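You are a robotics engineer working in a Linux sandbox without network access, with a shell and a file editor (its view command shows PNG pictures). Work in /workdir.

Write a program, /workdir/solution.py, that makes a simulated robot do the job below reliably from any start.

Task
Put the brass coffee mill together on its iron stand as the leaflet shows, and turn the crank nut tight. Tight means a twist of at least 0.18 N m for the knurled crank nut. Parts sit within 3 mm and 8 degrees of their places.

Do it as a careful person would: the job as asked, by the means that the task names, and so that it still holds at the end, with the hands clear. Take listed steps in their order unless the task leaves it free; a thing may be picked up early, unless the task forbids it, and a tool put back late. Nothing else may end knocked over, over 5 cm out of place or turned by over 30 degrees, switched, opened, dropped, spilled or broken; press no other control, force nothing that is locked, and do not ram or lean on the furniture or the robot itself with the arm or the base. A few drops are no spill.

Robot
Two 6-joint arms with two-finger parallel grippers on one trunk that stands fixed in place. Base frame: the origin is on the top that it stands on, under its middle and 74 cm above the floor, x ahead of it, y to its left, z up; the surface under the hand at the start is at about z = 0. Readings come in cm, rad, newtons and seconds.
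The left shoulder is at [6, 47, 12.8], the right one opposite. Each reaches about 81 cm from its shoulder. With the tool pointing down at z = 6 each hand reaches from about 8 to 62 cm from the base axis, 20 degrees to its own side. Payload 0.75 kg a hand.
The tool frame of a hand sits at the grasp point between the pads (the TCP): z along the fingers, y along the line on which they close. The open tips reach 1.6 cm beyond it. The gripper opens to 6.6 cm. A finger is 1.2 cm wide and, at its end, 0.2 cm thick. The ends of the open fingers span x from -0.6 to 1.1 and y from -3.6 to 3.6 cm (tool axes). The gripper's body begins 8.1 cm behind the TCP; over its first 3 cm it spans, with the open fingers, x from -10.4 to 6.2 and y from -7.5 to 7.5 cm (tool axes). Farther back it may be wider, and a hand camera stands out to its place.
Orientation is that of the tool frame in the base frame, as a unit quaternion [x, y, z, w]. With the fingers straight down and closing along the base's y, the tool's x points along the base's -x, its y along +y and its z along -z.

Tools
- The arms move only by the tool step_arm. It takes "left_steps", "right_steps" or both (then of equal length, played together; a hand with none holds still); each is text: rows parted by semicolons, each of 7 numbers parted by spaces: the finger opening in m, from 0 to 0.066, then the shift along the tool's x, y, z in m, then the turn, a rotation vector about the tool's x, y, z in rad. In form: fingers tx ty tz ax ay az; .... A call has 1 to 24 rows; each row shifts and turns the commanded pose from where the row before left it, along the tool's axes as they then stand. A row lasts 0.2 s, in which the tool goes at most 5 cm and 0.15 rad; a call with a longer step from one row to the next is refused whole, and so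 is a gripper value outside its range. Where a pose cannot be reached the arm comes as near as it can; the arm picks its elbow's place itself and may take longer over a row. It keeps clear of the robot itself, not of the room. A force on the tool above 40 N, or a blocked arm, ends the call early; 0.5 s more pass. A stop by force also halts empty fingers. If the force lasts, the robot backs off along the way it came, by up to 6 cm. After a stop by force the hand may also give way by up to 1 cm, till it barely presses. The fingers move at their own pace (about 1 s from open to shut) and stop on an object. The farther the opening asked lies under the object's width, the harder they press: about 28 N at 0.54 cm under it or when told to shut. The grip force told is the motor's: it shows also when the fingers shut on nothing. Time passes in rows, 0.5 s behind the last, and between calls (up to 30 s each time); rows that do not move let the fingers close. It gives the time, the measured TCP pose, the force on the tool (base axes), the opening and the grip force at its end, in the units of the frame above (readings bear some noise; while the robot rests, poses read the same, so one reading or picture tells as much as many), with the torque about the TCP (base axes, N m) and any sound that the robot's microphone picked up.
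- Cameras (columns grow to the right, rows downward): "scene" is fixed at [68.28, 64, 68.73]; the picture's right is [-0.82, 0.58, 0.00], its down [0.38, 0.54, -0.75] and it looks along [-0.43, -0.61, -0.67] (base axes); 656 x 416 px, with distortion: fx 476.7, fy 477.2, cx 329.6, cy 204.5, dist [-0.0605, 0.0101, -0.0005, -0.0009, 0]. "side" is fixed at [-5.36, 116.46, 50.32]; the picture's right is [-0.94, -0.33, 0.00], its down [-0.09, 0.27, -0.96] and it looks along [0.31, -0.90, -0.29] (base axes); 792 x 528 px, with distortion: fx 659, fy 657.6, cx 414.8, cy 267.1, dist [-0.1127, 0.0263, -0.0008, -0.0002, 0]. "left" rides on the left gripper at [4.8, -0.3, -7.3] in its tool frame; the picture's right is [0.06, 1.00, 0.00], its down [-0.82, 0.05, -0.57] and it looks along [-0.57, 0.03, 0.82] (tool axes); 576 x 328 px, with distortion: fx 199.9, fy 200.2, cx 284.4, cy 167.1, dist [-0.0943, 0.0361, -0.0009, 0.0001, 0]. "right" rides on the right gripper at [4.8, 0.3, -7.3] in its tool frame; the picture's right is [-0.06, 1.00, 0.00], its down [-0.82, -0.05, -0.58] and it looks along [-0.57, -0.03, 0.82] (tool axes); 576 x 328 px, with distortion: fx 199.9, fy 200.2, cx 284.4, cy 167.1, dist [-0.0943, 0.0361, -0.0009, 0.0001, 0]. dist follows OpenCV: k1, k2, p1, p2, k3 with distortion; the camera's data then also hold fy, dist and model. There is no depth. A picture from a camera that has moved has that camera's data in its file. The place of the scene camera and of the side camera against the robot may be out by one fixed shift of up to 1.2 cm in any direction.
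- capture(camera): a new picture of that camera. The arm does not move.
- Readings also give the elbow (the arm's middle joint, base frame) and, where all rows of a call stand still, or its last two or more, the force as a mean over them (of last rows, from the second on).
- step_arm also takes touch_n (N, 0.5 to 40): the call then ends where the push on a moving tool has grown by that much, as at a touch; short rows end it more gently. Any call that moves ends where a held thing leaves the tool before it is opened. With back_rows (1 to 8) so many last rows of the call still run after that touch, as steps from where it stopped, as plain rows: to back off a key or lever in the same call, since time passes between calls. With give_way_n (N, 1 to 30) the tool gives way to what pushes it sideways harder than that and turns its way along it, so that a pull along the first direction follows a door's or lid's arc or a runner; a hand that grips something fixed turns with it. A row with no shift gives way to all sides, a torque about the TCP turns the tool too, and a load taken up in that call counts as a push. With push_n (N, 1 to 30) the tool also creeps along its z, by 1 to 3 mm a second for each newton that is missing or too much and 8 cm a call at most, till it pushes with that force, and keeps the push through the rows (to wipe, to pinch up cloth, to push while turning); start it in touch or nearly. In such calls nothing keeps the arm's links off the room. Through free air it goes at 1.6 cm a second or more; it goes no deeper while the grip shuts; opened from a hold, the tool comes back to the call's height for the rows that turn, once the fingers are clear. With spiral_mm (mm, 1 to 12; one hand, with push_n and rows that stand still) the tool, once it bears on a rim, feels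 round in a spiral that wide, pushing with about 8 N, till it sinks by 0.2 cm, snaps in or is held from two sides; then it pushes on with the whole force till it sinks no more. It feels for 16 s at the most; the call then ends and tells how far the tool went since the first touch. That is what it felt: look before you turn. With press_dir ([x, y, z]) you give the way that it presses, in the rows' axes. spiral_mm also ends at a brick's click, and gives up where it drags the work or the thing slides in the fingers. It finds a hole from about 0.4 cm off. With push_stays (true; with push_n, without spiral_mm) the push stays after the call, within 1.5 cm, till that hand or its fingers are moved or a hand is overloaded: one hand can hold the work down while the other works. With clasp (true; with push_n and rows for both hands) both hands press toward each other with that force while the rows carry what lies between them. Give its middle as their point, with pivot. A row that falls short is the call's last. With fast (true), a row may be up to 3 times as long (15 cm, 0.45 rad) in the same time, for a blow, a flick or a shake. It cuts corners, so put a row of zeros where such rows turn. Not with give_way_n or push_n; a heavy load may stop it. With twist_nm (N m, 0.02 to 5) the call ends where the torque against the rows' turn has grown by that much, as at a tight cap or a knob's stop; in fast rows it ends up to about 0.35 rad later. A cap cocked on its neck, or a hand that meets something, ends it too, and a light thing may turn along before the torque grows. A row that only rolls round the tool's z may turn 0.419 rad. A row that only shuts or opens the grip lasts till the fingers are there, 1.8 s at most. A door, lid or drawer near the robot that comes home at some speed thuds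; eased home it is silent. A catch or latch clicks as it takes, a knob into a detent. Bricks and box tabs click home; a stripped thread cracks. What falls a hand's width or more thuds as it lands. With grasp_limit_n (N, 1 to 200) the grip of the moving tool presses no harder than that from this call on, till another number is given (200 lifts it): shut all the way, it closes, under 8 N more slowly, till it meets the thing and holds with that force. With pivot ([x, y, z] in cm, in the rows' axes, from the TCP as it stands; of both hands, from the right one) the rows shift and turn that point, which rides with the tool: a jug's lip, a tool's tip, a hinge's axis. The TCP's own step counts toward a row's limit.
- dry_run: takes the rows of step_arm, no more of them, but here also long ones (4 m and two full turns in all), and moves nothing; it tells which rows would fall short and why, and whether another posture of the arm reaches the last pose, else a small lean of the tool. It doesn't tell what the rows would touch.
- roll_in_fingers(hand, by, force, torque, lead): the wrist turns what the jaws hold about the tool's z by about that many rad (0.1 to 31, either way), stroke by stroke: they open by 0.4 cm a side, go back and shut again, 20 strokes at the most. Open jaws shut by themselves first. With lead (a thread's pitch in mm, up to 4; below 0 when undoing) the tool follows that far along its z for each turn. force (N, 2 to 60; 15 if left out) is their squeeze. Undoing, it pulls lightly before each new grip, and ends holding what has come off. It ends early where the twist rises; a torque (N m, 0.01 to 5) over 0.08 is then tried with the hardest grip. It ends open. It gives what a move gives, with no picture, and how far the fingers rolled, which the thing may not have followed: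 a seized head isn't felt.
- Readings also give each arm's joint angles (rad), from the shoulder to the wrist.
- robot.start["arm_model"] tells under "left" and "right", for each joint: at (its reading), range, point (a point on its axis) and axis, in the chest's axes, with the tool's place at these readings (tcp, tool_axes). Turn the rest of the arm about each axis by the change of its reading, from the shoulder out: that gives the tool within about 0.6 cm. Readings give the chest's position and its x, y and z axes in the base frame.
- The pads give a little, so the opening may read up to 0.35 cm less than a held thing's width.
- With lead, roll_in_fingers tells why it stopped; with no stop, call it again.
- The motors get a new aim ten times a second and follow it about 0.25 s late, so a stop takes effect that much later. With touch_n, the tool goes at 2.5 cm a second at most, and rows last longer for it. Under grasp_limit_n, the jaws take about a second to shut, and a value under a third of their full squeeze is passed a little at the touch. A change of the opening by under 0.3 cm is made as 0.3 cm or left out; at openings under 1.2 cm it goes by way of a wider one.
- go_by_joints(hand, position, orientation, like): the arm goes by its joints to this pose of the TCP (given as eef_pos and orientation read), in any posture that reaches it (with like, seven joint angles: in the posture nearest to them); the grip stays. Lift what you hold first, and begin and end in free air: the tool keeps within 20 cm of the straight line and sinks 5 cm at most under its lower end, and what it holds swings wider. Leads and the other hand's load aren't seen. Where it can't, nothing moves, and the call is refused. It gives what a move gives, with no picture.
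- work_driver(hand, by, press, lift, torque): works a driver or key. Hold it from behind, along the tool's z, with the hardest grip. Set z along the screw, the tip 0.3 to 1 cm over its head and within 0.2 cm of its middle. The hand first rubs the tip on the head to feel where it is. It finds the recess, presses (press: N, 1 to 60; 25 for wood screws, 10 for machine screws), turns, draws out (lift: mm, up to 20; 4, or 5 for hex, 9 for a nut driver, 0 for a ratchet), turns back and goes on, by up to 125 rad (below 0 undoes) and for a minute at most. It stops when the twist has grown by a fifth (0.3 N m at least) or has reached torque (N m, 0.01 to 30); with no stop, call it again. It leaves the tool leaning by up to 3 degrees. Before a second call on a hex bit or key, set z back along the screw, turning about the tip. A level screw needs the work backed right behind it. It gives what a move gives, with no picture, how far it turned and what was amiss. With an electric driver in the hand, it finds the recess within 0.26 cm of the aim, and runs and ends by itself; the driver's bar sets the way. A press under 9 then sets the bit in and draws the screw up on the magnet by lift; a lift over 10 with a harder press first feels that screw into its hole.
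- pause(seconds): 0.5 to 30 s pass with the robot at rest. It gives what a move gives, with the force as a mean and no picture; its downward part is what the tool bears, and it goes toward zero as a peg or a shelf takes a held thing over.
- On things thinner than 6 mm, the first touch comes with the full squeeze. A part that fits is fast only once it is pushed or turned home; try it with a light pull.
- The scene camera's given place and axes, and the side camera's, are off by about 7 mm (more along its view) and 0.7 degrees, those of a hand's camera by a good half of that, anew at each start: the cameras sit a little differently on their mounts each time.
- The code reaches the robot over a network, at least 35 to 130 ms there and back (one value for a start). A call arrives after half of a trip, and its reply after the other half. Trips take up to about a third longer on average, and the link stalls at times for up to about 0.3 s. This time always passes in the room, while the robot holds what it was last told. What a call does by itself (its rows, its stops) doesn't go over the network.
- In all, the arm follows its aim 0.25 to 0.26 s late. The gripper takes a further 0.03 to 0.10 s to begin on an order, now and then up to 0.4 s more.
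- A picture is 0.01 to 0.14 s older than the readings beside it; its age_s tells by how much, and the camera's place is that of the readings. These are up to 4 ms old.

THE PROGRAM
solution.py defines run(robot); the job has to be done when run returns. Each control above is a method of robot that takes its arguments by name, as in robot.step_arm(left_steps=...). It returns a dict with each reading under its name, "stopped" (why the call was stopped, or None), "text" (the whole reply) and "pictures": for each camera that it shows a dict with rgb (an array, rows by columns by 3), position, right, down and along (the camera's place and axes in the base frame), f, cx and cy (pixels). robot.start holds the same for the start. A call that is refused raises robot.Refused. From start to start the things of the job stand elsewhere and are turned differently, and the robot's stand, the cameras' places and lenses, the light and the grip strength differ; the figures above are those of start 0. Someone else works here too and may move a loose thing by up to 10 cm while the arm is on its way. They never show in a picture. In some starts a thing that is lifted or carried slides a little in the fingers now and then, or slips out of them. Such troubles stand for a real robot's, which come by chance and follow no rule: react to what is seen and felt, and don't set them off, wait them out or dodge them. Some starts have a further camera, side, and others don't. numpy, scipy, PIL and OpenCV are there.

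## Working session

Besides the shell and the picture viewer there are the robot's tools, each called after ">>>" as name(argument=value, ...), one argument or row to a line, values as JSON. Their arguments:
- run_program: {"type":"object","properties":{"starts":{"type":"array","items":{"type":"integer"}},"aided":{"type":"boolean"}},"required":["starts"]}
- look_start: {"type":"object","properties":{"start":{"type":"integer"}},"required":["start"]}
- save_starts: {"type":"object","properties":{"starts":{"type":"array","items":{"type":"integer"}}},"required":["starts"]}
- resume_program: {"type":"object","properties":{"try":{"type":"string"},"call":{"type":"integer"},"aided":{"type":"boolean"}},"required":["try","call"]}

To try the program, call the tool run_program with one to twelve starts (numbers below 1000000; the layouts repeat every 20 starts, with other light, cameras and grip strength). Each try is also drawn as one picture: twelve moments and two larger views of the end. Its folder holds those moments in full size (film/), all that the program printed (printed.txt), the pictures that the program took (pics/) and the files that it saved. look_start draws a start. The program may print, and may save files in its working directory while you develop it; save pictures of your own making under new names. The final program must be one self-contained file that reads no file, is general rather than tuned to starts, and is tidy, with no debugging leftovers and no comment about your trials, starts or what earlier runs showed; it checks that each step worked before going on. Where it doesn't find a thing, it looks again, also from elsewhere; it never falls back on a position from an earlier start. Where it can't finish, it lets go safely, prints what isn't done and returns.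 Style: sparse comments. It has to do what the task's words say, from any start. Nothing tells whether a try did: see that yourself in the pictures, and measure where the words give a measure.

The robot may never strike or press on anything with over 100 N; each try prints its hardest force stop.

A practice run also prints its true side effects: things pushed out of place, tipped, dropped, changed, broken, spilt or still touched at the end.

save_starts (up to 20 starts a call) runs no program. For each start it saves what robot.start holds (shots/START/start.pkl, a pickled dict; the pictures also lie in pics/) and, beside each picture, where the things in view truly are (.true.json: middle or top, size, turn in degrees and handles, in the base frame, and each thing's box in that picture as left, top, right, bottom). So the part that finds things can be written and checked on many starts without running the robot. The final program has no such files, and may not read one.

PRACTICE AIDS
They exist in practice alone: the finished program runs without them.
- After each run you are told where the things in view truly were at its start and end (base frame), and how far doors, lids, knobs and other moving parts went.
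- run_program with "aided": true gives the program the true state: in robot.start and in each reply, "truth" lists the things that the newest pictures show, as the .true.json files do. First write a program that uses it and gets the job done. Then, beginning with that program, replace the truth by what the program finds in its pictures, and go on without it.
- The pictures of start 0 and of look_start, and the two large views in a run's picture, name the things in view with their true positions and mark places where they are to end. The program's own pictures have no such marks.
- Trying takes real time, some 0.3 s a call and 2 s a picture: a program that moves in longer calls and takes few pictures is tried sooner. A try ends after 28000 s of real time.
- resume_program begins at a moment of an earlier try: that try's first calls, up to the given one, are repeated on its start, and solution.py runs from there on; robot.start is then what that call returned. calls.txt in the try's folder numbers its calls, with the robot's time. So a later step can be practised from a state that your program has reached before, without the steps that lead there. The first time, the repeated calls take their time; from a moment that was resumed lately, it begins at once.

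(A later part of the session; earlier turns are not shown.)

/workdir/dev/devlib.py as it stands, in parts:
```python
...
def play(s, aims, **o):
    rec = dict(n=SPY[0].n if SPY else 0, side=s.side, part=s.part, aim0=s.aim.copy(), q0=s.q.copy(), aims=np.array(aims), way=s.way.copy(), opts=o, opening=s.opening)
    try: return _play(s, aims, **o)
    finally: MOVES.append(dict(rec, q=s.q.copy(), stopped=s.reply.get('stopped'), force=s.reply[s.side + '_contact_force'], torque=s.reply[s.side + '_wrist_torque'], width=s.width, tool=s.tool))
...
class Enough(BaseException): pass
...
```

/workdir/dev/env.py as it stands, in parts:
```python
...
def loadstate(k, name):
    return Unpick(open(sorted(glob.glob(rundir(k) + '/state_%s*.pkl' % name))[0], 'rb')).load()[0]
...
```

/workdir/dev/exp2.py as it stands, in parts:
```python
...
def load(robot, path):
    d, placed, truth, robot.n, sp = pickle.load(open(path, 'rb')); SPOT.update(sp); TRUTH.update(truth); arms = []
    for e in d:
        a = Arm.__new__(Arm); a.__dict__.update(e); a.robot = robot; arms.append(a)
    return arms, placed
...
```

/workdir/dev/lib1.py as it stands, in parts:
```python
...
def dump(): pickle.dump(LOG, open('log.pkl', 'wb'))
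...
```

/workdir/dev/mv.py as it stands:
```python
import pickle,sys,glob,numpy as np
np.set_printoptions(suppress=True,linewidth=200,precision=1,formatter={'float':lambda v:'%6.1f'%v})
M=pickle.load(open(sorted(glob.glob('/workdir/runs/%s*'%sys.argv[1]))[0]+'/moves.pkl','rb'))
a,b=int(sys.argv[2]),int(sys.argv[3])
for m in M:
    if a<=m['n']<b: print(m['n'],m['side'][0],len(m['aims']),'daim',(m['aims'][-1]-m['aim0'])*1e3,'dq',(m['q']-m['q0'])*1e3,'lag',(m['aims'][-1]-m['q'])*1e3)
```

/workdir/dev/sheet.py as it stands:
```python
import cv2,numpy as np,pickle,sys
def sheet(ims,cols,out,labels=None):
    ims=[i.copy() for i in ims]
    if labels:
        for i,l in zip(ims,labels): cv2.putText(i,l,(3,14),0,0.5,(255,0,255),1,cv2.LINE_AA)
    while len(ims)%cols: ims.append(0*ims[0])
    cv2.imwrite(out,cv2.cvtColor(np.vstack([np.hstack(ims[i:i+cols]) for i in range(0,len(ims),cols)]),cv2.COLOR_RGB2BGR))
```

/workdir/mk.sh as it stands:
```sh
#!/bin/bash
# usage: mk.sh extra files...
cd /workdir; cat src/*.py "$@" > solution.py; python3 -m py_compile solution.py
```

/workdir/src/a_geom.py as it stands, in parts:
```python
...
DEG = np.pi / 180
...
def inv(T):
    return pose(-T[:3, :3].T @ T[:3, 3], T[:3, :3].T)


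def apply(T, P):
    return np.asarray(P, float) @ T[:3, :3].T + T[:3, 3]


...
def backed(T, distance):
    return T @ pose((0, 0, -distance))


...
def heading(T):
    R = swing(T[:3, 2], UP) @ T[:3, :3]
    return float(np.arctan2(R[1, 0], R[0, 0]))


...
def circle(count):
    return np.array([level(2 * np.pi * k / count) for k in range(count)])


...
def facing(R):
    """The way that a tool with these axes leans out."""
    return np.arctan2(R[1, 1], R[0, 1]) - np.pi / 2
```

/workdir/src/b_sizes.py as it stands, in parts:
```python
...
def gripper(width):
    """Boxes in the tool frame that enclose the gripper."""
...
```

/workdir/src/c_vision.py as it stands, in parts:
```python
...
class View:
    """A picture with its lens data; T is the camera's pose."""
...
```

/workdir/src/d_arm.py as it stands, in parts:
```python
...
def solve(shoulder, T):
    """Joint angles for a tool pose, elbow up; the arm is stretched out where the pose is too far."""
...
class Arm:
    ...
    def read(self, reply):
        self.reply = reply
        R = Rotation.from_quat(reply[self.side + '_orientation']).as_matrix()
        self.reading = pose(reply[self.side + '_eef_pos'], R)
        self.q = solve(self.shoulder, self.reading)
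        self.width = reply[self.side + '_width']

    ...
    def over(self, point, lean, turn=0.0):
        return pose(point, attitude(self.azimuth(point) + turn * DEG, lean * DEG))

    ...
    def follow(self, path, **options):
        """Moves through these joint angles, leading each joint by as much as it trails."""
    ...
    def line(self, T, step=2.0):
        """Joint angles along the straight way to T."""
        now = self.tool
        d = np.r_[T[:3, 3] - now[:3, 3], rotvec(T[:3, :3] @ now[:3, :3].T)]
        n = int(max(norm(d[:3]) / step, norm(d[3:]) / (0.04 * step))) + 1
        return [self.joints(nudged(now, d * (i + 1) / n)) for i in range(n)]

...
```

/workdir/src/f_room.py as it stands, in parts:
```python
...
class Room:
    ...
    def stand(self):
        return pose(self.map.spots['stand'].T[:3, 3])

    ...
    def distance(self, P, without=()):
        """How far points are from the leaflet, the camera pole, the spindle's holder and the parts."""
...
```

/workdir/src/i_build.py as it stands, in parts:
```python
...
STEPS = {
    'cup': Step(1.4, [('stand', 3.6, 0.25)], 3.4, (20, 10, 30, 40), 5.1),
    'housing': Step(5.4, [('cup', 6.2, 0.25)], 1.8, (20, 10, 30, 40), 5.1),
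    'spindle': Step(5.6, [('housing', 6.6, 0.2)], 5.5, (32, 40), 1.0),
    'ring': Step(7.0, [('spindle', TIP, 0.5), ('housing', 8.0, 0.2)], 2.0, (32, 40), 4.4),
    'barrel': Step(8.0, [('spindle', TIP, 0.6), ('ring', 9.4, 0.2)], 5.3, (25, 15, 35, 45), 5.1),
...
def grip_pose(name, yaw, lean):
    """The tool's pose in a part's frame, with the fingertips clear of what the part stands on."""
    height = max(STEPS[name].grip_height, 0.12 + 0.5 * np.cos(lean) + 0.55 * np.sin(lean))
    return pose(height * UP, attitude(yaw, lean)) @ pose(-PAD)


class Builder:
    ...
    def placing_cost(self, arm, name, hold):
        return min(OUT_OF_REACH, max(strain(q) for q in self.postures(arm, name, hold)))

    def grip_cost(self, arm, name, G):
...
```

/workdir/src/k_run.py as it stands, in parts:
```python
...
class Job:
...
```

```bash
cd /workdir && ls runs | tail -12; ls runs/021*/ runs/020*/ | head -40; cat dev/x2.py; head -c 1500 runs/022_start0/calls.txt; sed -n '640,644p' runs/022_start0/calls.txt | cut -c1-400
```

```text
015_start3
016_start3
017_start3
018_start3
019_start2
019_start3
020_start3
021_start3
022_start0
022_start14
022_start19
022_start3
runs/020_start3/:
calls.txt
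film
film.png
log.pkl
moves.pkl
pics
printed.txt
solution.py
state_ring.pkl

runs/021_start3/:
calls.txt
film
film.png
log.pkl
moves.pkl
pics
printed.txt
solution.py
state_ring.pkl
RESUME = '/workdir/runs/019_start3/state_ring.pkl'
def add(self, name):
    arm = self.arms[0]; self.park(self.arms[1])
    self.room.go(arm, arm.over(np.array([22, 8, 14.]), 25))
    r = np.random.default_rng(1); base = arm.aim.copy()
    for rows in (1, 3, 8):
        for k in range(12):
            goal = base + (-1) ** k * r.uniform(0.010, 0.022, 6) * [1, 1, 1, -1, -1, 1] * [0.7, 1.2, 1.1, 0.8, 0.8, 0.8]
            arm.play(np.linspace(arm.aim, goal, rows + 1)[1:])
            arm.play([arm.aim])
    raise Enough()
Job.add = add
1 2.0 s step_arm
2 4.8 s step_arm
3 5.7 s step_arm
4 5.8 s capture
5 7.6 s step_arm
6 7.6 s capture
7 9.4 s step_arm
8 9.5 s capture
9 11.3 s step_arm
10 11.4 s capture
11 13.0 s step_arm
12 13.1 s capture
13 15.1 s step_arm
14 15.8 s step_arm
15 15.9 s capture
16 17.7 s step_arm
17 17.8 s capture
18 19.6 s step_arm
19 19.7 s capture
20 21.5 s step_arm
21 21.6 s capture
22 23.2 s step_arm
23 23.2 s capture
24 25.2 s step_arm
25 57.4 s step_arm
26 57.5 s capture
27 62.9 s step_arm
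28 63.0 s capture
29 69.7 s step_arm
30 75.2 s step_arm
31 77.0 s step_arm
32 77.1 s capture
33 78.3 s step_arm
34 78.4 s capture
35 79.4 s step_arm
36 80.2 s step_arm
37 81.9 s step_arm
38 83.3 s step_arm
39 83.4 s capture
40 87.5 s step_arm
41 87.6 s capture
42 87.8 s capture
43 89.0 s step_arm
44 89.1 s capture
45 89.3 s capture
46 90.3 s step_arm
47 91.3 s step_arm
48 92.1 s step_arm
49 92.2 s capture
50 92.3 s capture
51 93.2 s step_arm
52 94.0 s step_arm
53 95.0 s step_arm
54 96.0 s step_arm
55 96.9 s step_arm
56 97.9 s step_arm
57 98.9 s step_arm
58 99.9 s step_arm
59 100.9 s step_arm
60 101.9 s step_arm
61 101.9 s capture
62 102.2 s capture
63 103.2 s step_arm
64 104.6 s step_arm
65 104.7 s capture
66 104.8 s capture
67 108.0 s step_arm
68 108.1 s capture
69 109.6 s step_arm
70 109.6 s capture
71 110.9 s step_arm
72 111.7 s step_arm
73 113.4 s step_arm
74 114.8 s step_arm
75 114.9 s capture
76 117.8 s step_arm
77 117.9 s capture
78 118.0 s capture
79 119.3 s step_arm
80 119.4 s capture
81 119640 591.2 s step_arm
641 592.0 s step_arm
642 593.0 s step_arm
643 593.7 s step_arm
644 594.5 s step_arm
```

```bash
cd /workdir && cat dev/env.py | head -60; cat > dev/t10.py <<'E'
exec(open('/workdir/dev/env.py').read())
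np.set_printoptions(precision=4,suppress=True)
for s in (0,1,2,3):
    st=pickle.load(open('/workdir/shots/%d/start.pkl'%s,'rb'))
    for side in ('left','right'):
        print(side, st[side+'_eef_pos'], st[side+'_orientation'], st[side+'_joint angles'], np.array(st['pictures'][side]['position']), np.array(st['pictures'][side]['along']))
print(st.keys())
E
python3 dev/t10.py; ls runs/022_start0/pics | head -8; cat runs/022_start0/pics/$(ls runs/022_start0/pics | grep json | sed -n 30p)
```

```text
import sys, glob, pickle, os
os.environ['OMP_NUM_THREADS']='1'
for f in sorted(glob.glob('/workdir/src/*.py'))+['/workdir/dev/devlib.py']: exec(compile(open(f).read(), f, 'exec'))
sys.path.insert(0,'/workdir/dev')
from sheet import sheet
def rundir(k): return sorted(glob.glob('/workdir/runs/%s*'%k), key=len)[0]
def loadlog(k): return pickle.load(open(rundir(k)+'/log.pkl','rb'))
class Fake:
    def __init__(s, start): s.start = start
def surveyset(k):
    d = rundir(k); start = pickle.load(open(d + '/start.pkl', 'rb')); L = loadlog(k)
    arms = [Arm(Fake(start), s) for s in ('left', 'right')]; views = []
    for a in arms:
        a.find_mount([View(e['pic']) for e in L if e['cam'] == a.side])
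    for e in L:
        a = arms[e['cam'] == 'right']; a.read(e['read'])
        v = View(e['pic']); v.arm, v.q, v.T = a, a.q.copy(), a.camera(a.q); v.mask_fingers(a.tool, a.width); views.append(v)
    return arms, views, L[-1]['truth']
import json
def picfiles(k):
    f = [p for p in glob.glob(rundir(k) + '/pics/*.png') if not os.path.basename(p).startswith('000_')]
    return sorted(f, key=lambda p: int(os.path.basename(p).split('_')[0]))
def loadpic(p):
    d = json.load(open(p[:-4] + '.json')); d['rgb'] = cv2.imread(p)[:, :, ::-1].copy(); return d
def loadstate(k, name):
    return Unpick(open(sorted(glob.glob(rundir(k) + '/state_%s*.pkl' % name))[0], 'rb')).load()[0]
def review(job, k, i, L=None, width=None):
    """the view of picture i of a run"""
    L = L or loadlog(k); e = L[i]; arm = job.arms[e['cam'] == 'right']; v = View(loadpic(picfiles(k)[i - len(L)]))
    q = solve(arm.shoulder, v.T @ inv(arm.given_mount)); v.arm, v.q, v.T = arm, q, e.get('T', arm.camera(q))
    if 'hidden' in e: v.hidden = np.unpackbits(e['hidden'])[:v.hidden.size].reshape(v.hidden.shape).astype(np.float32)
    else: v.mask_fingers(arm.true_chain(q)[0], width or 6.6)
    return v
left [29.5, 19.6, 26.3] [0.003, 1.0, 0.008, -0.007] [0.862, 0.026, 0.0, 1.422, 0.0, 1.714, 0.857] [24.9  19.24 33.77] [ 0.5635  0.0447 -0.8249]
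right [33.86, -9.38, 22.66] [-0.004, 1.0, -0.009, -0.007] [0.934, 0.419, 0.0, 0.988, 0.002, 1.756, 0.923] [29.13 -8.96 30.08] [ 0.564  -0.0442 -0.8246]
left [27.85, 21.93, 31.14] [0.002, 1.0, 0.007, -0.007] [0.853, -0.04, 0.0, 1.337, 0.002, 1.864, 0.848] [23.09 21.58 38.57] [ 0.5643  0.045  -0.8244]
right [34.34, -7.47, 22.51] [-0.004, 1.0, -0.009, -0.007] [0.948, 0.508, 0.0, 0.85, 0.002, 1.806, 0.939] [29.62 -7.15 29.9 ] [ 0.5637 -0.0434 -0.8248]
left [31.73, 15.43, 22.64] [0.003, 1.0, 0.007, -0.007] [0.885, 0.178, 0.0, 1.349, 0.002, 1.637, 0.878] [27.1  15.   30.09] [ 0.5623  0.0427 -0.8258]
right [32.56, -13.42, 26.05] [-0.004, 1.0, -0.009, -0.007] [0.901, 0.274, 0.0, 1.098, 0.002, 1.792, 0.894] [ 27.94 -12.99  33.46] [ 0.5622 -0.0448 -0.8258]
left [32.72, 13.54, 26.31] [0.002, 1.0, 0.008, -0.006] [0.897, 0.276, 0.0, 1.086, 0.0, 1.801, 0.892] [28.09 13.26 33.75] [ 0.5636  0.0454 -0.8248]
right [33.2, -11.61, 22.59] [-0.004, 1.0, -0.008, -0.007] [0.915, 0.325, 0.0, 1.136, 0.003, 1.7, 0.904] [ 28.46 -11.29  30.04] [ 0.5621 -0.0422 -0.826 ]
dict_keys(['stopped', 'text', 't', 'left_eef_pos', 'left_orientation', 'left_contact_force', 'left_wrist_torque', 'left_width', 'left_grip_force', 'left_joint angles', 'left_elbow', 'right_eef_pos', 'right_orientation', 'right_contact_force', 'right_wrist_torque', 'right_width', 'right_grip_force', 'right_joint angles', 'right_elbow', 'chest position', 'chest axes', 'pictures', 'arm_model'])
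000_left.json
000_left.png
000_right.json
000_right.png
000_scene.json
000_scene.png
000_side.json
000_side.png
{"position": [21.02, 29.32, 15.61], "right": [0.4237, 0.9019, -0.0837], "down": [0.5398, -0.1772, 0.8229], "along": [0.7274, -0.3939, -0.5619], "f": 199.9, "cx": 284.4, "cy": 167.1, "fy": 200.2, "dist": [-0.0943, 0.0361, -0.0009, 0.0001, 0], "model": "radial", "age_s": 0.03}
```

```bash
cd /workdir && cat > dev/x3.py <<'E'
def probe(self):
    arm = self.room.arms[0]; out = []
    arm.follow(arm.line(arm.over(np.array([28, 5, 22.]), 15), 3))
    def rec(tag, cap):
        r = arm.reply; e = dict(tag=tag, aim=arm.aim.copy(), q=arm.q.copy(), j=np.array(r['left_joint angles']), p=np.array(r['left_eef_pos']))
        if cap:
            c = arm.robot.capture(camera='left'); v = View(c['pictures']['left']); e['qc'] = solve(arm.shoulder, v.T @ inv(arm.given_mount))
        out.append(e)
    rec('start', True)
    for tag, d, n in (('zero', [0] * 6, 6), ('j5', [0, 0, 0, 0, 2, 0], 12), ('j5', [0, 0, 0, 0, -2, 0], 12), ('j2', [0, 3, 0, 0, 0, 0], 14), ('j4', [0, 0, 0, 3, 0, 0], 10), ('j1', [2, 0, 0, 0, 0, 0], 12), ('j3', [0, 0, 3, 0, 0, 0], 12)):
        for k in range(n):
            arm.play([arm.aim + np.array(d) * 1e-3]); rec(tag, True)
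    pickle.dump(out, open('probe.pkl', 'wb'))
    raise Enough()
Job.run = probe
E
./mk.sh dev/devlib.py dev/x3.py
```

```text
(no output)
```

>>> run_program(
  starts=[0],
  aided=true,
)

```text
start 0: the program ran to its end; ended at 70 s after 158 calls; force stops 0; side effects: none; picture: runs/023_start0/film.png
truly, at the start (base frame, cm): iron mill stand middle [33.1, -0.6, 3.0], turned -84.0 degrees; brass grounds cup middle [35.4, 33.6, 3.1], turned -32.0 degrees; brass burr housing middle [29.0, 25.0, 2.5], turned -90.0 degrees; steel burr spindle middle [44.0, -11.0, 8.4], turned -90.0 degrees; steel ring burr middle [28.9, 10.0, 2.4], turned -45.0 degrees; engraved hopper barrel middle [45.2, -4.1, 4.7], turned -91.0 degrees; spoked spindle bearing middle [51.2, 29.8, 2.6], turned -41.0 degrees; domed mill cover middle [47.8, -26.8, 2.1], turned 29.0 degrees; brass mill crank middle [39.6, -19.8, 2.9], turned 76.0 degrees; knurled crank nut middle [44.1, 10.7, 2.1], turned -113.0 degrees; white prep board middle [37.0, 2.0, 1.3], turned -90.0 degrees; coffee mill leaflet middle [62.8, 2.0, 13.3], turned -90.0 degrees; oblong dish middle [36.0, -41.0, 1.0], turned -90.0 degrees; olive soap middle [44.0, -41.0, 1.4], turned -90.0 degrees
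truly, at the end (base frame, cm): iron mill stand middle [33.1, -0.6, 3.0], turned -84.0 degrees; brass grounds cup middle [35.4, 33.6, 3.1], turned -32.0 degrees; brass burr housing middle [29.0, 25.0, 2.5], turned -90.0 degrees; steel burr spindle middle [44.0, -11.0, 8.4], turned -90.0 degrees; steel ring burr middle [28.9, 10.0, 2.4], turned -45.0 degrees; engraved hopper barrel middle [45.2, -4.1, 4.7], turned -91.0 degrees; spoked spindle bearing middle [51.2, 29.8, 2.6], turned -41.0 degrees; domed mill cover middle [47.8, -26.8, 2.1], turned 29.0 degrees; brass mill crank middle [39.6, -19.8, 2.9], turned 76.0 degrees; knurled crank nut middle [44.1, 10.7, 2.1], turned -113.0 degrees; white prep board middle [37.0, 2.0, 1.3], turned -90.0 degrees; coffee mill leaflet middle [62.8, 2.0, 13.3], turned -90.0 degrees; oblong dish middle [36.0, -41.0, 1.0], turned -90.0 degrees; olive soap middle [44.0, -41.0, 1.4], turned -90.0 degrees
END calls 158 pics 79 cpu 1 sta[33.1, -0.6, 3.0] cov[47.8, -26.8, 2.1] nut[44.1, 10.7, 2.1]
```

```bash
cd /workdir; cat > dev/t11.py <<'E'
import pickle,numpy as np
np.set_printoptions(suppress=True,linewidth=220,formatter={'float':lambda v:'%5.1f'%v})
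O=pickle.load(open('/workdir/runs/023_start0/probe.pkl','rb'));b=O[0]
print(b['q']*1e3,b['j']*1e3,b['qc']*1e3)
for e in O: print('%-5s'%e['tag'],'aim',(e['aim']-b['aim'])*1e3,'pose',(e['q']-b['qc'])*1e3,'joint',np.delete(e['j']-b['j'],2)*1e3,'cam',(e['qc']-b['qc'])*1e3)
E
python3 dev/t11.py
```

```text
[-1089.9 215.0 1347.8   6.7 1326.4 -10.9] [1089.0 218.0   0.0 1344.0  -5.0 1330.0  10.0] [-1088.3 216.4 1347.5   7.0 1325.9  -7.8]
start aim [  0.0   0.0   0.0   0.0   0.0   0.0] pose [ -1.6  -1.4   0.3  -0.3   0.5  -3.1] joint [  0.0   0.0   0.0   0.0   0.0   0.0] cam [  0.0   0.0   0.0   0.0   0.0   0.0]
zero  aim [  0.0   0.0   0.0   0.0   0.0   0.0] pose [ -1.8   0.3  -2.4  -0.6   1.4  -0.5] joint [  2.0   0.0  -2.0   0.0   0.0  -1.0] cam [ -0.0   0.4  -0.9  -0.1  -0.4   0.4]
zero  aim [  0.0   0.0   0.0   0.0   0.0   0.0] pose [ -1.2   0.2  -2.8  -2.5   0.8   0.3] joint [  2.0   2.0  -2.0   0.0   0.0  -1.0] cam [ -0.1   0.5  -1.4  -0.2  -0.4   0.6]
zero  aim [  0.0   0.0   0.0   0.0   0.0   0.0] pose [ -1.5   0.8  -4.0  -2.4   1.4   0.1] joint [  2.0   2.0  -4.0   0.0   0.0  -1.0] cam [ -0.2   0.6  -1.9  -0.2  -0.5   0.6]
zero  aim [  0.0   0.0   0.0   0.0   0.0   0.0] pose [ -1.6   1.2  -4.8  -2.4   1.9  -0.0] joint [  2.0   2.0  -4.0   0.0   0.0  -1.0] cam [ -0.5  -0.6  -0.6   0.1  -1.2   0.4]
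zero  aim [  0.0   0.0   0.0   0.0   0.0   0.0] pose [ -1.8   1.8  -6.1  -2.4   2.5  -0.3] joint [  2.0   2.0  -4.0   0.0   0.0  -1.0] cam [ -0.6  -0.5  -0.8   0.1  -1.5   0.4]
zero  aim [  0.0   0.0   0.0   0.0   0.0   0.0] pose [ -2.1   0.8  -4.7  -1.2   0.4  -0.7] joint [  2.0   2.0  -5.0   0.0   0.0  -1.0] cam [ -0.7  -0.4  -1.3   0.0  -1.5   0.5]
j5    aim [  0.0   0.0   0.0   0.0   2.0   0.0] pose [ -2.3   2.2  -7.0  -1.2   1.4  -0.9] joint [  2.0   2.0  -5.0   0.0  -4.0  -1.0] cam [ -1.0   1.0  -3.4   0.1  -3.2  -0.3]
j5    aim [  0.0   0.0   0.0   0.0   4.0   0.0] pose [ -2.8   3.4  -8.1  -1.3   5.9  -2.4] joint [  2.0   4.0  -5.0   0.0   2.0  -1.0] cam [ -1.0   2.4  -4.7  -0.1   1.3   0.6]
j5    aim [  0.0   0.0   0.0   0.0   6.0   0.0] pose [ -2.8   3.5  -8.3  -1.4   5.7  -1.4] joint [  2.0   4.0  -5.0   0.0   2.0  -1.0] cam [ -1.0   2.3  -5.0  -0.2   1.4   0.8]
j5    aim [  0.0   0.0   0.0   0.0   8.0   0.0] pose [ -2.6   1.9  -5.6  -2.1   1.9  -1.1] joint [  2.0   4.0  -5.0   0.0   2.0  -1.0] cam [ -1.2   2.6  -5.3  -0.2   1.4   0.9]
j5    aim [  0.0   0.0   0.0   0.0  10.0   0.0] pose [ -2.6   2.5  -6.5  -1.7   5.1   0.6] joint [  2.0   4.0  -5.0   0.0   3.0  -3.0] cam [ -1.7   1.6  -3.1  -0.3   3.2   1.2]
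j5    aim [  0.0   0.0   0.0   0.0  12.0   0.0] pose [ -2.6   2.5  -6.5  -1.7   5.1   0.6] joint [  2.0   4.0  -7.0   0.0   3.0  -3.0] cam [ -1.7   1.6  -3.2  -0.4   3.2   1.4]
j5    aim [  0.0   0.0   0.0   0.0  14.0   0.0] pose [ -2.5   3.9  -8.5  -2.3  10.3   2.5] joint [  2.0   4.0  -7.0   0.0   7.0  -3.0] cam [ -1.6   1.9  -3.4  -0.5   6.1   2.3]
j5    aim [  0.0   0.0   0.0   0.0  16.0   0.0] pose [ -3.5   3.3  -7.3  -0.7  15.1   1.3] joint [  4.0   4.0  -7.0   0.0  14.0  -5.0] cam [ -2.0   2.2  -4.2  -0.1  13.3   3.6]
j5    aim [  0.0   0.0   0.0   0.0  18.0   0.0] pose [ -3.7   4.0  -8.5  -0.7  15.7   1.1] joint [  4.0   4.0  -7.0   0.0  14.0  -5.0] cam [ -2.0   2.5  -4.7  -0.2  12.5   3.7]
j5    aim [  0.0   0.0   0.0   0.0  20.0   0.0] pose [ -3.5   5.5 -11.8  -1.3  21.9   3.2] joint [  4.0   5.0 -11.0   0.0  21.0  -7.0] cam [ -2.3   4.1  -8.9  -0.3  20.9   5.9]
j5    aim [  0.0   0.0   0.0   0.0  22.0   0.0] pose [ -3.6   5.9 -12.6  -1.3  22.4   3.1] joint [  4.0   5.0 -12.0   0.0  21.0  -7.0] cam [ -2.4   4.3  -9.6  -0.3  21.3   6.0]
j5    aim [  0.0   0.0   0.0   0.0  24.0   0.0] pose [ -4.1   5.7 -12.3  -0.2  20.4   3.4] joint [  4.0   7.0 -12.0   0.0  19.0  -7.0] cam [ -2.4   4.4  -9.8  -0.4  19.7   6.1]
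j5    aim [  0.0   0.0   0.0   0.0  22.0   0.0] pose [ -2.8   6.1 -12.8  -3.4  21.1   5.1] joint [  4.0   7.0 -12.0   0.0  19.0  -7.0] cam [ -2.4   4.4  -9.8  -0.4  19.7   6.2]
j5    aim [  0.0   0.0   0.0   0.0  20.0   0.0] pose [ -2.8   6.1 -12.8  -3.4  21.1   5.1] joint [  4.0   7.0 -12.0   0.0  19.0  -7.0] cam [ -2.5   4.7 -10.2  -0.4  19.8   6.2]
j5    aim [  0.0   0.0   0.0   0.0  18.0   0.0] pose [ -2.9   6.4 -13.6  -3.3  21.5   5.0] joint [  4.0   7.0 -12.0   0.0  19.0  -8.0] cam [ -2.6   4.9 -10.5  -0.4  19.7   6.2]
j5    aim [  0.0   0.0   0.0   0.0  16.0   0.0] pose [ -3.0   6.8 -14.0  -3.3  21.7   4.8] joint [  4.0   7.0 -12.0   0.0  19.0  -8.0] cam [ -2.6   4.8 -10.4  -0.5  19.5   6.3]
j5    aim [  0.0   0.0   0.0   0.0  14.0   0.0] pose [ -4.6   7.3 -15.7  -3.4  15.8   5.0] joint [  4.0   7.0 -14.0   3.0  12.0 -10.0] cam [ -2.4   6.1 -11.7  -4.1  11.5   8.5]
j5    aim [  0.0   0.0   0.0   0.0  12.0   0.0] pose [ -4.0   6.7 -14.6  -5.7  14.2   8.6] joint [  4.0   7.0 -12.0   3.0  10.0 -10.0] cam [ -2.4   6.1 -11.7  -4.6  11.5   9.9]
j5    aim [  0.0   0.0   0.0   0.0  10.0   0.0] pose [ -3.5   7.5 -15.1  -3.4  10.4   7.1] joint [  4.0   7.0 -12.0   2.0   7.0 -10.0] cam [ -2.3   6.3 -11.8  -1.9   6.7  10.4]
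j5    aim [  0.0   0.0   0.0   0.0   8.0   0.0] pose [ -3.1   7.4 -14.6  -4.6  11.7   7.6] joint [  4.0   7.0 -12.0   2.0   9.0 -10.0] cam [ -2.5   6.3 -11.7  -1.7   8.6  10.2]
j5    aim [  0.0   0.0   0.0   0.0   6.0   0.0] pose [ -3.1   7.4 -14.6  -4.6  11.7   7.6] joint [  4.0   7.0 -12.0   2.0   9.0 -10.0] cam [ -2.5   6.2 -12.0  -1.7   8.8  10.2]
j5    aim [  0.0   0.0   0.0   0.0   4.0   0.0] pose [ -3.8   7.4 -14.8  -2.9  13.0   8.5] joint [  4.0   7.0 -14.0   2.0  10.0 -10.0] cam [ -2.7   6.2 -12.2  -1.6  10.0  10.1]
j5    aim [  0.0   0.0   0.0   0.0   2.0   0.0] pose [ -4.2   6.0 -14.3  -2.9   6.7   6.3] joint [  4.0   7.0 -14.0   2.0   5.0 -10.0] cam [ -3.6   6.0 -12.3  -2.7   4.6   9.1]
j5    aim [  0.0   0.0   0.0   0.0   0.0   0.0] pose [ -4.4   6.3 -14.8  -2.9   6.8   6.2] joint [  4.0   7.0 -14.0   3.0   3.0 -10.0] cam [ -3.6   6.0 -12.2  -2.8   4.5   9.1]
j2    aim [  0.0   3.0   0.0   0.0   0.0   0.0] pose [ -3.2   7.6 -15.9  -5.7   2.7   8.7] joint [  4.0   7.0 -14.0   3.0   0.0 -10.0] cam [ -2.6   7.0 -13.2  -3.1  -0.1  10.0]
j2    aim [  0.0   6.0   0.0   0.0   0.0   0.0] pose [ -4.2   6.7 -13.9  -5.1  -2.8   7.7] joint [  4.0   7.0 -14.0   3.0  -5.0 -10.0] cam [ -2.9   5.8 -11.3  -2.7  -4.6   9.6]
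j2    aim [  0.0   9.0   0.0   0.0   0.0   0.0] pose [ -3.9   6.5  -7.3  -4.1 -10.9   7.8] joint [  4.0   7.0  -9.0   3.0 -12.0 -10.0] cam [ -3.4   6.6  -6.5  -2.6 -11.8   9.1]
j2    aim [  0.0  12.0   0.0   0.0   0.0   0.0] pose [ -3.3  12.9  -9.1  -3.5  -5.5  10.1] joint [  4.0  12.0  -9.0   0.0  -9.0 -10.0] cam [ -2.9  12.3  -6.6  -0.1  -8.6   9.7]
j2    aim [  0.0  15.0   0.0   0.0   0.0   0.0] pose [ -3.4  13.2  -8.5  -3.4  -6.4   9.9] joint [  4.0  14.0  -9.0   0.0  -9.0 -10.0] cam [ -3.0  12.9  -6.7   0.1  -8.5   9.6]
j2    aim [  0.0  18.0   0.0   0.0   0.0   0.0] pose [ -5.0  17.6  -9.4  -1.5  -4.3   7.0] joint [  4.0  18.0  -9.0   0.0  -7.0 -10.0] cam [ -3.0  15.6  -5.0  -1.1  -7.5   9.8]
j2    aim [  0.0  21.0   0.0   0.0   0.0   0.0] pose [ -4.3  16.9  -8.2  -3.5  -5.8   8.1] joint [  4.0  18.0  -9.0   2.0  -7.0 -10.0] cam [ -3.1  16.0  -5.3  -1.2  -7.5   9.7]
j2    aim [  0.0  24.0   0.0   0.0   0.0   0.0] pose [ -4.9  23.1 -10.9  -2.8  -2.3   5.6] joint [  4.0  23.0  -9.0   2.0  -7.0 -10.0] cam [ -3.1  21.4  -6.3  -2.6  -6.7   9.5]
j2    aim [  0.0  27.0   0.0   0.0   0.0   0.0] pose [ -4.8  25.6  -8.2  -3.0  -7.4   7.4] joint [  4.0  26.0  -9.0   2.0  -9.0 -10.0] cam [ -3.3  25.0  -5.4  -2.7 -10.1   9.5]
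j2    aim [  0.0  30.0   0.0   0.0   0.0   0.0] pose [ -4.5  31.3  -7.6  -2.3  -3.7   9.4] joint [  4.0  33.0  -9.0   0.0  -5.0 -10.0] cam [ -3.9  31.6  -6.6  -0.0  -4.0   9.1]
j2    aim [  0.0  33.0   0.0   0.0   0.0   0.0] pose [ -4.9  34.5 -10.7  -1.4  -0.9   7.8] joint [  4.0  33.0  -9.0   0.0  -4.0 -10.0] cam [ -3.9  33.1  -7.0   0.1  -3.9   9.0]
j2    aim [  0.0  36.0   0.0   0.0   0.0   0.0] pose [ -4.9  35.3 -11.5  -1.4  -0.9   7.7] joint [  4.0  35.0  -9.0   0.0  -5.0 -10.0] cam [ -3.7  33.4  -7.8   0.3  -4.1   9.3]
j2    aim [  0.0  39.0   0.0   0.0   0.0   0.0] pose [ -4.5  35.8 -11.4  -2.1  -4.5   7.6] joint [  4.0  35.0  -9.0   0.0  -7.0 -10.0] cam [ -3.5  33.6  -6.6   0.0  -7.7   9.1]
j2    aim [  0.0  42.0   0.0   0.0   0.0   0.0] pose [ -4.6  36.1 -11.2  -2.1  -5.0   7.5] joint [  4.0  37.0 -11.0   0.0  -7.0 -10.0] cam [ -3.2  34.3  -6.8  -0.7  -7.9   9.1]
j4    aim [  0.0  42.0   0.0   3.0   0.0   0.0] pose [ -4.4  36.4 -10.5   0.5  -6.5   9.0] joint [  4.0  37.0 -11.0  -2.0  -9.0 -10.0] cam [ -3.1  36.1  -8.5   1.9  -8.4   9.4]
j4    aim [  0.0  42.0   0.0   6.0   0.0   0.0] pose [ -3.8  36.6 -10.0   0.6  -7.3   7.9] joint [  4.0  39.0 -11.0  -4.0  -9.0 -10.0] cam [ -3.2  36.9  -9.3   3.4  -8.1   9.2]
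j4    aim [  0.0  42.0   0.0   9.0   0.0   0.0] pose [ -4.5  38.5 -12.5   4.3  -4.5   5.7] joint [  4.0  39.0 -12.0  -5.0  -7.0 -10.0] cam [ -3.2  37.7 -10.2   5.3  -7.3   9.2]
j4    aim [  0.0  42.0   0.0  12.0   0.0   0.0] pose [ -3.9  38.8 -12.5   3.9  -4.8   9.1] joint [  4.0  40.0 -12.0  -7.0  -7.0 -10.0] cam [ -3.1  38.0 -10.2   6.0  -6.6   9.4]
j4    aim [  0.0  42.0   0.0  15.0   0.0   0.0] pose [ -3.9  38.8 -12.5   3.9  -4.8   9.1] joint [  4.0  40.0 -12.0  -7.0  -7.0 -10.0] cam [ -3.1  38.2 -10.1   6.0  -6.6   9.3]
j4    aim [  0.0  42.0   0.0  18.0   0.0   0.0] pose [ -4.0  42.3 -17.3   8.5  -3.2   8.5] joint [  4.0  42.0 -14.0 -12.0  -7.0 -10.0] cam [ -3.4  40.7 -12.8  13.4  -8.7   8.9]
j4    aim [  0.0  42.0   0.0  21.0   0.0   0.0] pose [ -4.8  41.8 -15.9  12.5  -6.5   7.1] joint [  4.0  42.0 -14.0 -14.0  -9.0 -10.0] cam [ -3.5  41.1 -13.1  14.2  -8.4   8.9]
j4    aim [  0.0  42.0   0.0  24.0   0.0   0.0] pose [ -4.2  42.7 -17.4  11.3  -4.1   7.8] joint [  4.0  42.0 -16.0 -14.0  -7.0 -10.0] cam [ -3.4  41.0 -12.9  14.4  -7.9   9.0]
j4    aim [  0.0  42.0   0.0  27.0   0.0   0.0] pose [ -6.1  41.5 -14.7  21.7  -6.6   7.2] joint [  5.0  42.0 -16.0 -23.0  -7.0 -10.0] cam [ -4.6  41.0 -12.9  22.9  -7.0   8.6]
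j4    aim [  0.0  42.0   0.0  30.0   0.0   0.0] pose [ -5.9  41.7 -14.7  21.6  -6.9   7.4] joint [  5.0  42.0 -16.0 -23.0  -7.0 -10.0] cam [ -4.4  41.3 -12.9  22.9  -7.0   8.8]
j1    aim [  2.0  42.0   0.0  30.0   0.0   0.0] pose [ -5.9  41.7 -14.7  21.6  -6.9   7.4] joint [  5.0  42.0 -16.0 -23.0  -7.0 -10.0] cam [ -4.4  41.4 -13.1  22.9  -6.7   8.8]
j1    aim [  4.0  42.0   0.0  30.0   0.0   0.0] pose [ -6.2  43.6 -17.8  22.4  -2.9   7.1] joint [  5.0  42.0 -16.0 -23.0  -7.0 -10.0] cam [ -4.4  41.5 -13.2  22.9  -6.6   8.8]
j1    aim [  6.0  42.0   0.0  30.0   0.0   0.0] pose [ -5.9  43.5 -17.3  22.3  -3.3   7.4] joint [  5.0  42.0 -16.0 -23.0  -7.0 -10.0] cam [ -4.4  41.7 -13.1  23.4  -6.7   9.0]
j1    aim [  8.0  42.0   0.0  30.0   0.0   0.0] pose [ -5.7  43.6 -17.5  22.3  -3.2   7.6] joint [  5.0  44.0 -16.0 -25.0  -7.0 -10.0] cam [ -4.2  41.6 -13.0  23.7  -6.7   9.2]
j1    aim [ 10.0  42.0   0.0  30.0   0.0   0.0] pose [ -5.5  43.8 -17.4  22.2  -3.5   7.8] joint [  5.0  44.0 -16.0 -25.0  -7.0 -10.0] cam [ -4.2  41.7 -13.1  23.8  -6.5   9.1]
j1    aim [ 12.0  42.0   0.0  30.0   0.0   0.0] pose [ -4.5  43.4 -17.9  21.8  -2.6  10.7] joint [  5.0  44.0 -16.0 -25.0  -7.0 -12.0] cam [ -3.5  42.8 -14.4  23.7  -6.5  11.4]
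j1    aim [ 14.0  42.0   0.0  30.0   0.0   0.0] pose [ -3.7  43.0 -17.3  21.3  -2.9  14.2] joint [  4.0  44.0 -16.0 -25.0  -5.0 -15.0] cam [ -2.8  43.0 -15.0  23.7  -5.6  14.8]
j1    aim [ 16.0  42.0   0.0  30.0   0.0   0.0] pose [ -3.9  44.6 -20.0  22.0   0.9  14.0] joint [  4.0  44.0 -16.0 -25.0  -5.0 -17.0] cam [ -2.7  42.5 -14.8  23.6  -4.1  15.4]
j1    aim [ 18.0  42.0   0.0  30.0   0.0   0.0] pose [ -3.3  43.6 -18.6  22.0   0.7  13.5] joint [  4.0  44.0 -18.0 -25.0  -2.0 -17.0] cam [ -3.2  42.1 -14.2  24.1  -2.1  15.4]
j1    aim [ 20.0  42.0   0.0  30.0   0.0   0.0] pose [ 12.0  45.0 -20.4  22.6  -2.7  10.8] joint [-12.0  44.0 -18.0 -25.0  -7.0 -15.0] cam [ 14.4  43.2 -15.7  23.9  -7.3  14.6]
j1    aim [ 22.0  42.0   0.0  30.0   0.0   0.0] pose [ 12.3  44.0 -19.0  22.5  -3.1  11.1] joint [-12.0  44.0 -18.0 -25.0  -5.0 -15.0] cam [ 14.2  43.1 -15.9  24.5  -5.6  14.5]
j1    aim [ 24.0  42.0   0.0  30.0   0.0   0.0] pose [ 12.4  43.2 -17.8  22.5  -3.5  11.1] joint [-12.0  44.0 -18.0 -25.0  -4.0 -15.0] cam [ 13.6  43.3 -16.4  24.8  -3.8  13.8]
j3    aim [ 24.0  42.0   3.0  30.0   0.0   0.0] pose [ 12.0  45.1 -21.0  23.3   0.5  10.8] joint [-12.0  44.0 -19.0 -25.0  -4.0 -15.0] cam [ 13.8  43.6 -16.8  24.7  -3.3  14.0]
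j3    aim [ 24.0  42.0   6.0  30.0   0.0   0.0] pose [ 13.5  45.8 -20.3  23.3  -5.3  12.1] joint [-14.0  44.0 -16.0 -25.0 -11.0 -15.0] cam [ 14.2  42.7 -12.8  24.9 -12.5  13.8]
j3    aim [ 24.0  42.0   9.0  30.0   0.0   0.0] pose [ 13.8  43.9 -16.8  22.5  -9.6  12.5] joint [-14.0  44.0 -16.0 -25.0 -12.0 -15.0] cam [ 14.2  42.9 -12.7  24.7 -12.5  13.8]
j3    aim [ 24.0  42.0  12.0  30.0   0.0   0.0] pose [ 13.7  44.7 -14.8  21.9 -15.1  12.4] joint [-14.0  44.0 -12.0 -25.0 -19.0 -15.0] cam [ 15.0  42.2  -9.7  24.5 -19.4  14.1]
j3    aim [ 24.0  42.0  15.0  30.0   0.0   0.0] pose [ 12.9  44.6 -14.5  23.5  -9.8  11.4] joint [-14.0  44.0 -12.0 -25.0 -14.0 -15.0] cam [ 14.5  42.8 -10.5  24.5 -13.6  13.8]
j3    aim [ 24.0  42.0  18.0  30.0   0.0   0.0] pose [ 12.6  43.6 -11.8  24.6 -13.3  10.9] joint [-14.0  44.0 -11.0 -26.0 -16.0 -15.0] cam [ 14.2  42.6  -9.3  25.6 -15.1  13.6]
j3    aim [ 24.0  42.0  21.0  30.0   0.0   0.0] pose [ 12.6  42.8 -10.3  24.6 -14.0  10.9] joint [-14.0  44.0 -11.0 -26.0 -16.0 -15.0] cam [ 14.1  42.3  -8.4  25.8 -14.6  13.6]
j3    aim [ 24.0  42.0  24.0  30.0   0.0   0.0] pose [ 12.8  43.9 -12.4  25.3 -10.3  11.0] joint [-14.0  44.0  -9.0 -26.0 -16.0 -15.0] cam [ 14.1  42.2  -8.0  26.3 -14.4  13.6]
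j3    aim [ 24.0  42.0  27.0  30.0   0.0   0.0] pose [ 13.1  42.6  -9.6  24.2 -10.0  11.5] joint [-14.0  42.0  -9.0 -26.0 -12.0 -15.0] cam [ 13.9  42.0  -6.8  26.4 -12.2  13.5]
j3    aim [ 24.0  42.0  30.0  30.0   0.0   0.0] pose [ 13.0  42.1  -8.0  24.2 -11.2  11.4] joint [-12.0  42.0  -7.0 -26.0 -14.0 -15.0] cam [ 13.8  41.4  -4.9  26.4 -13.8  13.5]
j3    aim [ 24.0  42.0  33.0  30.0   0.0   0.0] pose [ 13.0  39.5  -2.5  23.3 -16.7  13.0] joint [-12.0  40.0  -2.0 -26.0 -18.0 -15.0] cam [ 13.5  39.5  -0.3  26.9 -18.5  13.1]
j3    aim [ 24.0  42.0  36.0  30.0   0.0   0.0] pose [ 12.1  35.9   6.4  24.5 -23.9  12.8] joint [-12.0  37.0   7.0 -26.0 -26.0 -15.0] cam [ 13.3  35.1   9.3  26.2 -25.9  13.5]
```

```bash
cd /workdir && python3 dev/ovs.py 022_start3 3 568 570 586 588 590 592 && python3 dev/mv.py 022_start3 565 586 | cut -c1-175; grep -n "map" runs/022_start3/printed.txt | head -5
```

```text
565 r 19 daim [-340.5  139.5  335.5  279.6 -206.7 -2677.9] dq [-333.9  115.0  315.9  288.3 -199.8 -2693.3] lag [  -7.7    6.7    6.6   -3.1   -0.3   -0.1]
568 r 4 daim [  52.6  -33.9  183.2  -53.6 -209.0   50.5] dq [  42.8    0.8  165.0  -53.6 -201.4   43.9] lag [   1.1  -22.4   14.5   -5.0   -2.6    4.3]
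570 r 2 daim [ -23.9   49.9    2.3   42.9  -12.1  -35.4] dq [ -16.3   29.8   -0.6   36.5  -12.9  -29.1] lag [  -8.2    3.0    8.7    0.2    1.4   -4.5]
571 r 2 daim [  12.4    4.1    2.9    3.5    0.7   -1.2] dq [  -0.9    0.2   -0.1    3.0   -0.4   -2.2] lag [   5.1    6.9   11.7    0.6    2.5   -3.5]
572 r 2 daim [   3.3    3.9    3.0    0.5    1.1    1.0] dq [  -0.1   -0.2    0.4   -0.0   -0.1   -0.2] lag [   8.6   11.0   14.3    1.1    3.8   -2.4]
573 r 2 daim [   3.5    4.1    2.6    0.5    3.2    1.1] dq [   0.1   -1.9    3.2   -0.3   -4.0   -0.1] lag [  12.0   17.0   13.7    1.9   11.0   -1.1]
574 r 2 daim [   3.4    6.0   -0.5    0.8    5.3    6.2] dq [   0.4    0.3   -0.6   -1.3    1.8    1.1] lag [  15.1   22.7   13.8    4.0   14.5    4.0]
575 r 2 daim [   3.0    5.7    0.1    2.1    3.4    0.2] dq [  -0.3    2.7   -4.3    1.1    6.7    8.0] lag [  18.4   25.7   18.2    5.0   11.2   -3.8]
576 r 2 daim [   3.3    3.0    4.4    1.0   -5.3  -12.8] dq [  -0.4   -0.5    0.9    1.1   -1.8   -3.3] lag [  22.2   29.2   21.7    5.0    7.8  -13.3]
577 r 2 daim [   3.7    3.5    3.5   -0.1   -1.4   -4.5] dq [   0.0    0.1   -0.1   -0.1    0.2   -1.9] lag [  25.9   32.6   25.3    4.9    6.2  -15.9]
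578 r 1 daim [   0.0    0.0    0.0    7.4    8.3   -2.7] dq [  -0.4   -1.0    1.7    1.0   -1.6  -10.9] lag [  26.2   33.5   23.6   11.3   16.0   -7.7]
579 r 1 daim [   0.0    0.0    0.0    7.3    5.8   -2.7] dq [  -1.9    2.1   -3.0    4.9    4.9   -5.6] lag [  28.2   31.4   26.6   13.7   16.9   -4.7]
580 r 1 daim [   0.0    0.0    0.0    6.7    5.3   -2.4] dq [   0.3    0.2   -0.1    1.6    1.4   -4.3] lag [  27.9   31.2   26.7   18.8   20.9   -2.9]
581 r 1 daim [   0.0    0.0    0.0    0.0    0.0    0.0] dq [   8.2    2.5   -1.9   19.4   11.9   -1.2] lag [  19.7   28.8   28.6   -0.7    9.0   -1.7]
582 r 1 daim [   0.0    0.0    0.0    0.0    0.0    0.0] dq [  -5.0   -7.8   12.1   -2.2   24.9    1.7] lag [  24.7   36.5   16.5    1.6  -15.9   -3.4]
583 r 4 daim [ -19.3  -63.6  -75.8    7.1  152.4   12.0] dq [  14.7   -5.6  -54.6   11.1  130.9    8.9] lag [  -9.4  -21.4   -4.6   -2.5    5.5   -0.3]
584 r 1 daim [   0.0    0.0    0.0    0.0    0.0    0.0] dq [  -0.9   -3.7    2.1   -0.5   -1.3    1.3] lag [  -8.5  -17.8   -6.7   -2.1    6.8   -1.5]
585 r 4 daim [ -14.6  -29.1  -94.2   -6.6  120.9    8.6] dq [ -11.7  -24.3  -94.3   -5.7  121.7    8.9] lag [ -11.4  -22.5   -6.6   -3.0    6.0   -1.8]
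1:[24] map stand 0.95 e1.0, cup 0.90 e1.0, housing 0.66 e1.2, spindle 0.97 e1.0, ring 1.07 e0.7, barrel 1.07 e1.1, bearing 0.96 e1.3, cover 0.85 e0.6, crank 0.99 e0.7, nut 0.67 e1.2
123:[588] map nut 0.43 e0.9
124:[590] map nut 0.57 e0.8
126:[592] map nut 0.65 e0.8
```

View /workdir/pics/s.png

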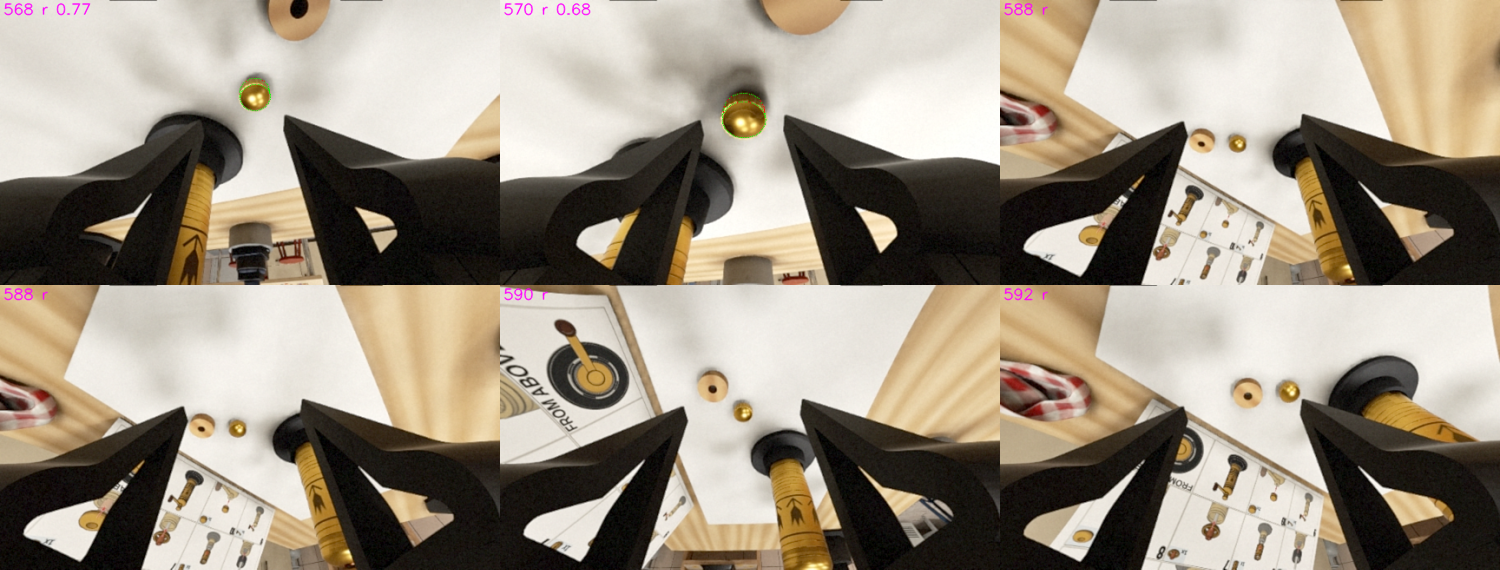

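```bash
cd /workdir && cat > dev/t12.py <<'E'
exec(open('/workdir/dev/env.py').read())
job = loadstate('022_start3', 'nut_565'); b = job.builder; room = job.room; name='nut'
T = room.map.spots['nut'].T; print(T[:3,3], room.stand[:3,3], room.holder[:3,3], heading(room.stack['crank'])/DEG, room.map.spots.keys())
for arm in room.arms:
  for lean in (0,10,20,30,40):
    print(arm.side, lean, 'place %.1f'%b.placing_cost(arm, name, inv(grip_pose(name, 0, lean * DEG))), end=' ')
    for yaw in range(0,360,15):
        G = T @ grip_pose(name, yaw*DEG, lean*DEG)
        c = b.grip_cost(arm, name, G)
        if c < 40:
            P = np.vstack([apply(backed(G, d), gripper(STEPS[name].opening).skin) for d in (0, 3, 6)])
            print('%.0f:%.0f(%.1f)' % (facing(G)/DEG, c, room.distance(P,[name]).min()), end=' ')
    print()
E
python3 dev/t12.py
```

```text
[ 35.23 -11.67   0.66] [29.89 -3.34  1.2 ] [ 39.79 -16.56   1.71] 31.584178455798224 dict_keys(['stand', 'nut'])
left 0 place 30.0 
left 10 place 30.0 
left 20 place 0.0 
left 30 place 0.0 
left 40 place 0.0 
right 0 place 2.4 -2:13(0.7) 88:37(-0.1) -197:13(0.8) -107:15(0.8) -92:12(1.2) -77:13(0.7) -62:11(1.0) -47:11(0.8) -32:12(0.9) -17:11(1.2) 
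right 10 place 0.0 58:17(0.5) 73:15(0.7) 88:19(0.3) -197:14(1.2) -182:15(1.0) -17:38(-0.1) 
right 20 place 0.0 43:25(0.3) 58:19(0.4) 73:21(0.3) 88:17(0.7) -257:29(0.2) -242:17(0.7) -227:17(0.5) -212:26(0.2) -197:16(1.3) -182:17(1.0) -167:23(0.4) 
right 30 place 0.0 43:20(0.7) 58:24(0.4) 73:35(0.1) 88:19(0.8) -257:16(1.3) -242:15(1.6) -227:15(2.3) -212:16(1.6) -197:17(1.3) -182:20(0.8) -167:37(0.1) -152:27(0.3) 
right 40 place 0.0 28:32(0.2) 88:21(0.6) -257:20(0.6) -242:19(0.9) -227:16(1.7) -212:19(0.9) -197:21(0.6) -182:22(0.6) 
```

```bash
cd /workdir && cat > dev/t13.py <<'E'
import pickle,numpy as np,cv2,sys
sys.path.insert(0,'/workdir/dev')
W,H=1500,170
img=np.full((H*6,W,3),255,np.uint8)
runs=['022_start3','022_start0','022_start14','022_start19']
for r,run in enumerate(runs):
  M=pickle.load(open('/workdir/runs/%s/moves.pkl'%run,'rb'))
  for s,side in enumerate(('left','right')):
    x0=(r*2+s)*W//8
    for j in range(6):
        cv2.line(img,(x0,j*H),(x0,j*H+H),(0,0,0)); 
        for v in (-20,0,20): cv2.line(img,(x0,j*H+H//2-v*2),(x0+W//8,j*H+H//2-v*2),(200,200,200))
    for m in M:
        if m['side']!=side or m['n']>760: continue
        lag=(m['aims'][-1]-m['q'])*1e3; dq=(m['q']-m['q0'])*1e3
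        last=(m['aims'][-1]-(m['aims'][-2] if len(m['aims'])>1 else m['aim0']))*1e3
        for j in range(6):
            c=(0,0,255) if dq[j]>7 and last[j]>0 else (255,0,0) if dq[j]<-7 and last[j]<0 else (190,190,190)
            cv2.circle(img,(x0+int(m['n']/760*W/8),int(j*H+H/2-np.clip(lag[j],-42,42)*2)),1,c,-1)
cv2.imwrite('/workdir/pics/s.png',img)
E
python3 dev/t13.py; for s in 0 14 19; do grep -m1 "map" runs/022_start$s/printed.txt; done
```

```text
[24] map stand 0.83 e0.4, cup 0.56 t22 e0.4, housing 0.66 e0.4, spindle 0.63 e0.5, ring 0.42 e0.6, barrel 0.96 e0.4, bearing 1.00 e0.4, cover 0.99 e0.5, crank 0.98 e0.4, nut 0.75 e0.5
[24] map stand 0.92 e0.2, cup 0.84 e0.3, housing 0.21 e0.3, spindle 0.58 e0.1, ring 0.68 e0.2, barrel 1.03 e0.2, bearing 0.87 e0.7, cover 1.01 e0.3, crank 0.61 e0.1, nut 0.78 e0.3
[24] map stand 0.87 e0.4, cup 0.70 t20 e0.3, housing 0.30 t17 e0.7, spindle 0.43 e0.9, ring 1.02 t26 e0.2, barrel 1.05 e0.6, bearing MISSING, cover 0.82 t21 e0.7, crank 0.68 e0.6, nut 0.59 e0.8
```

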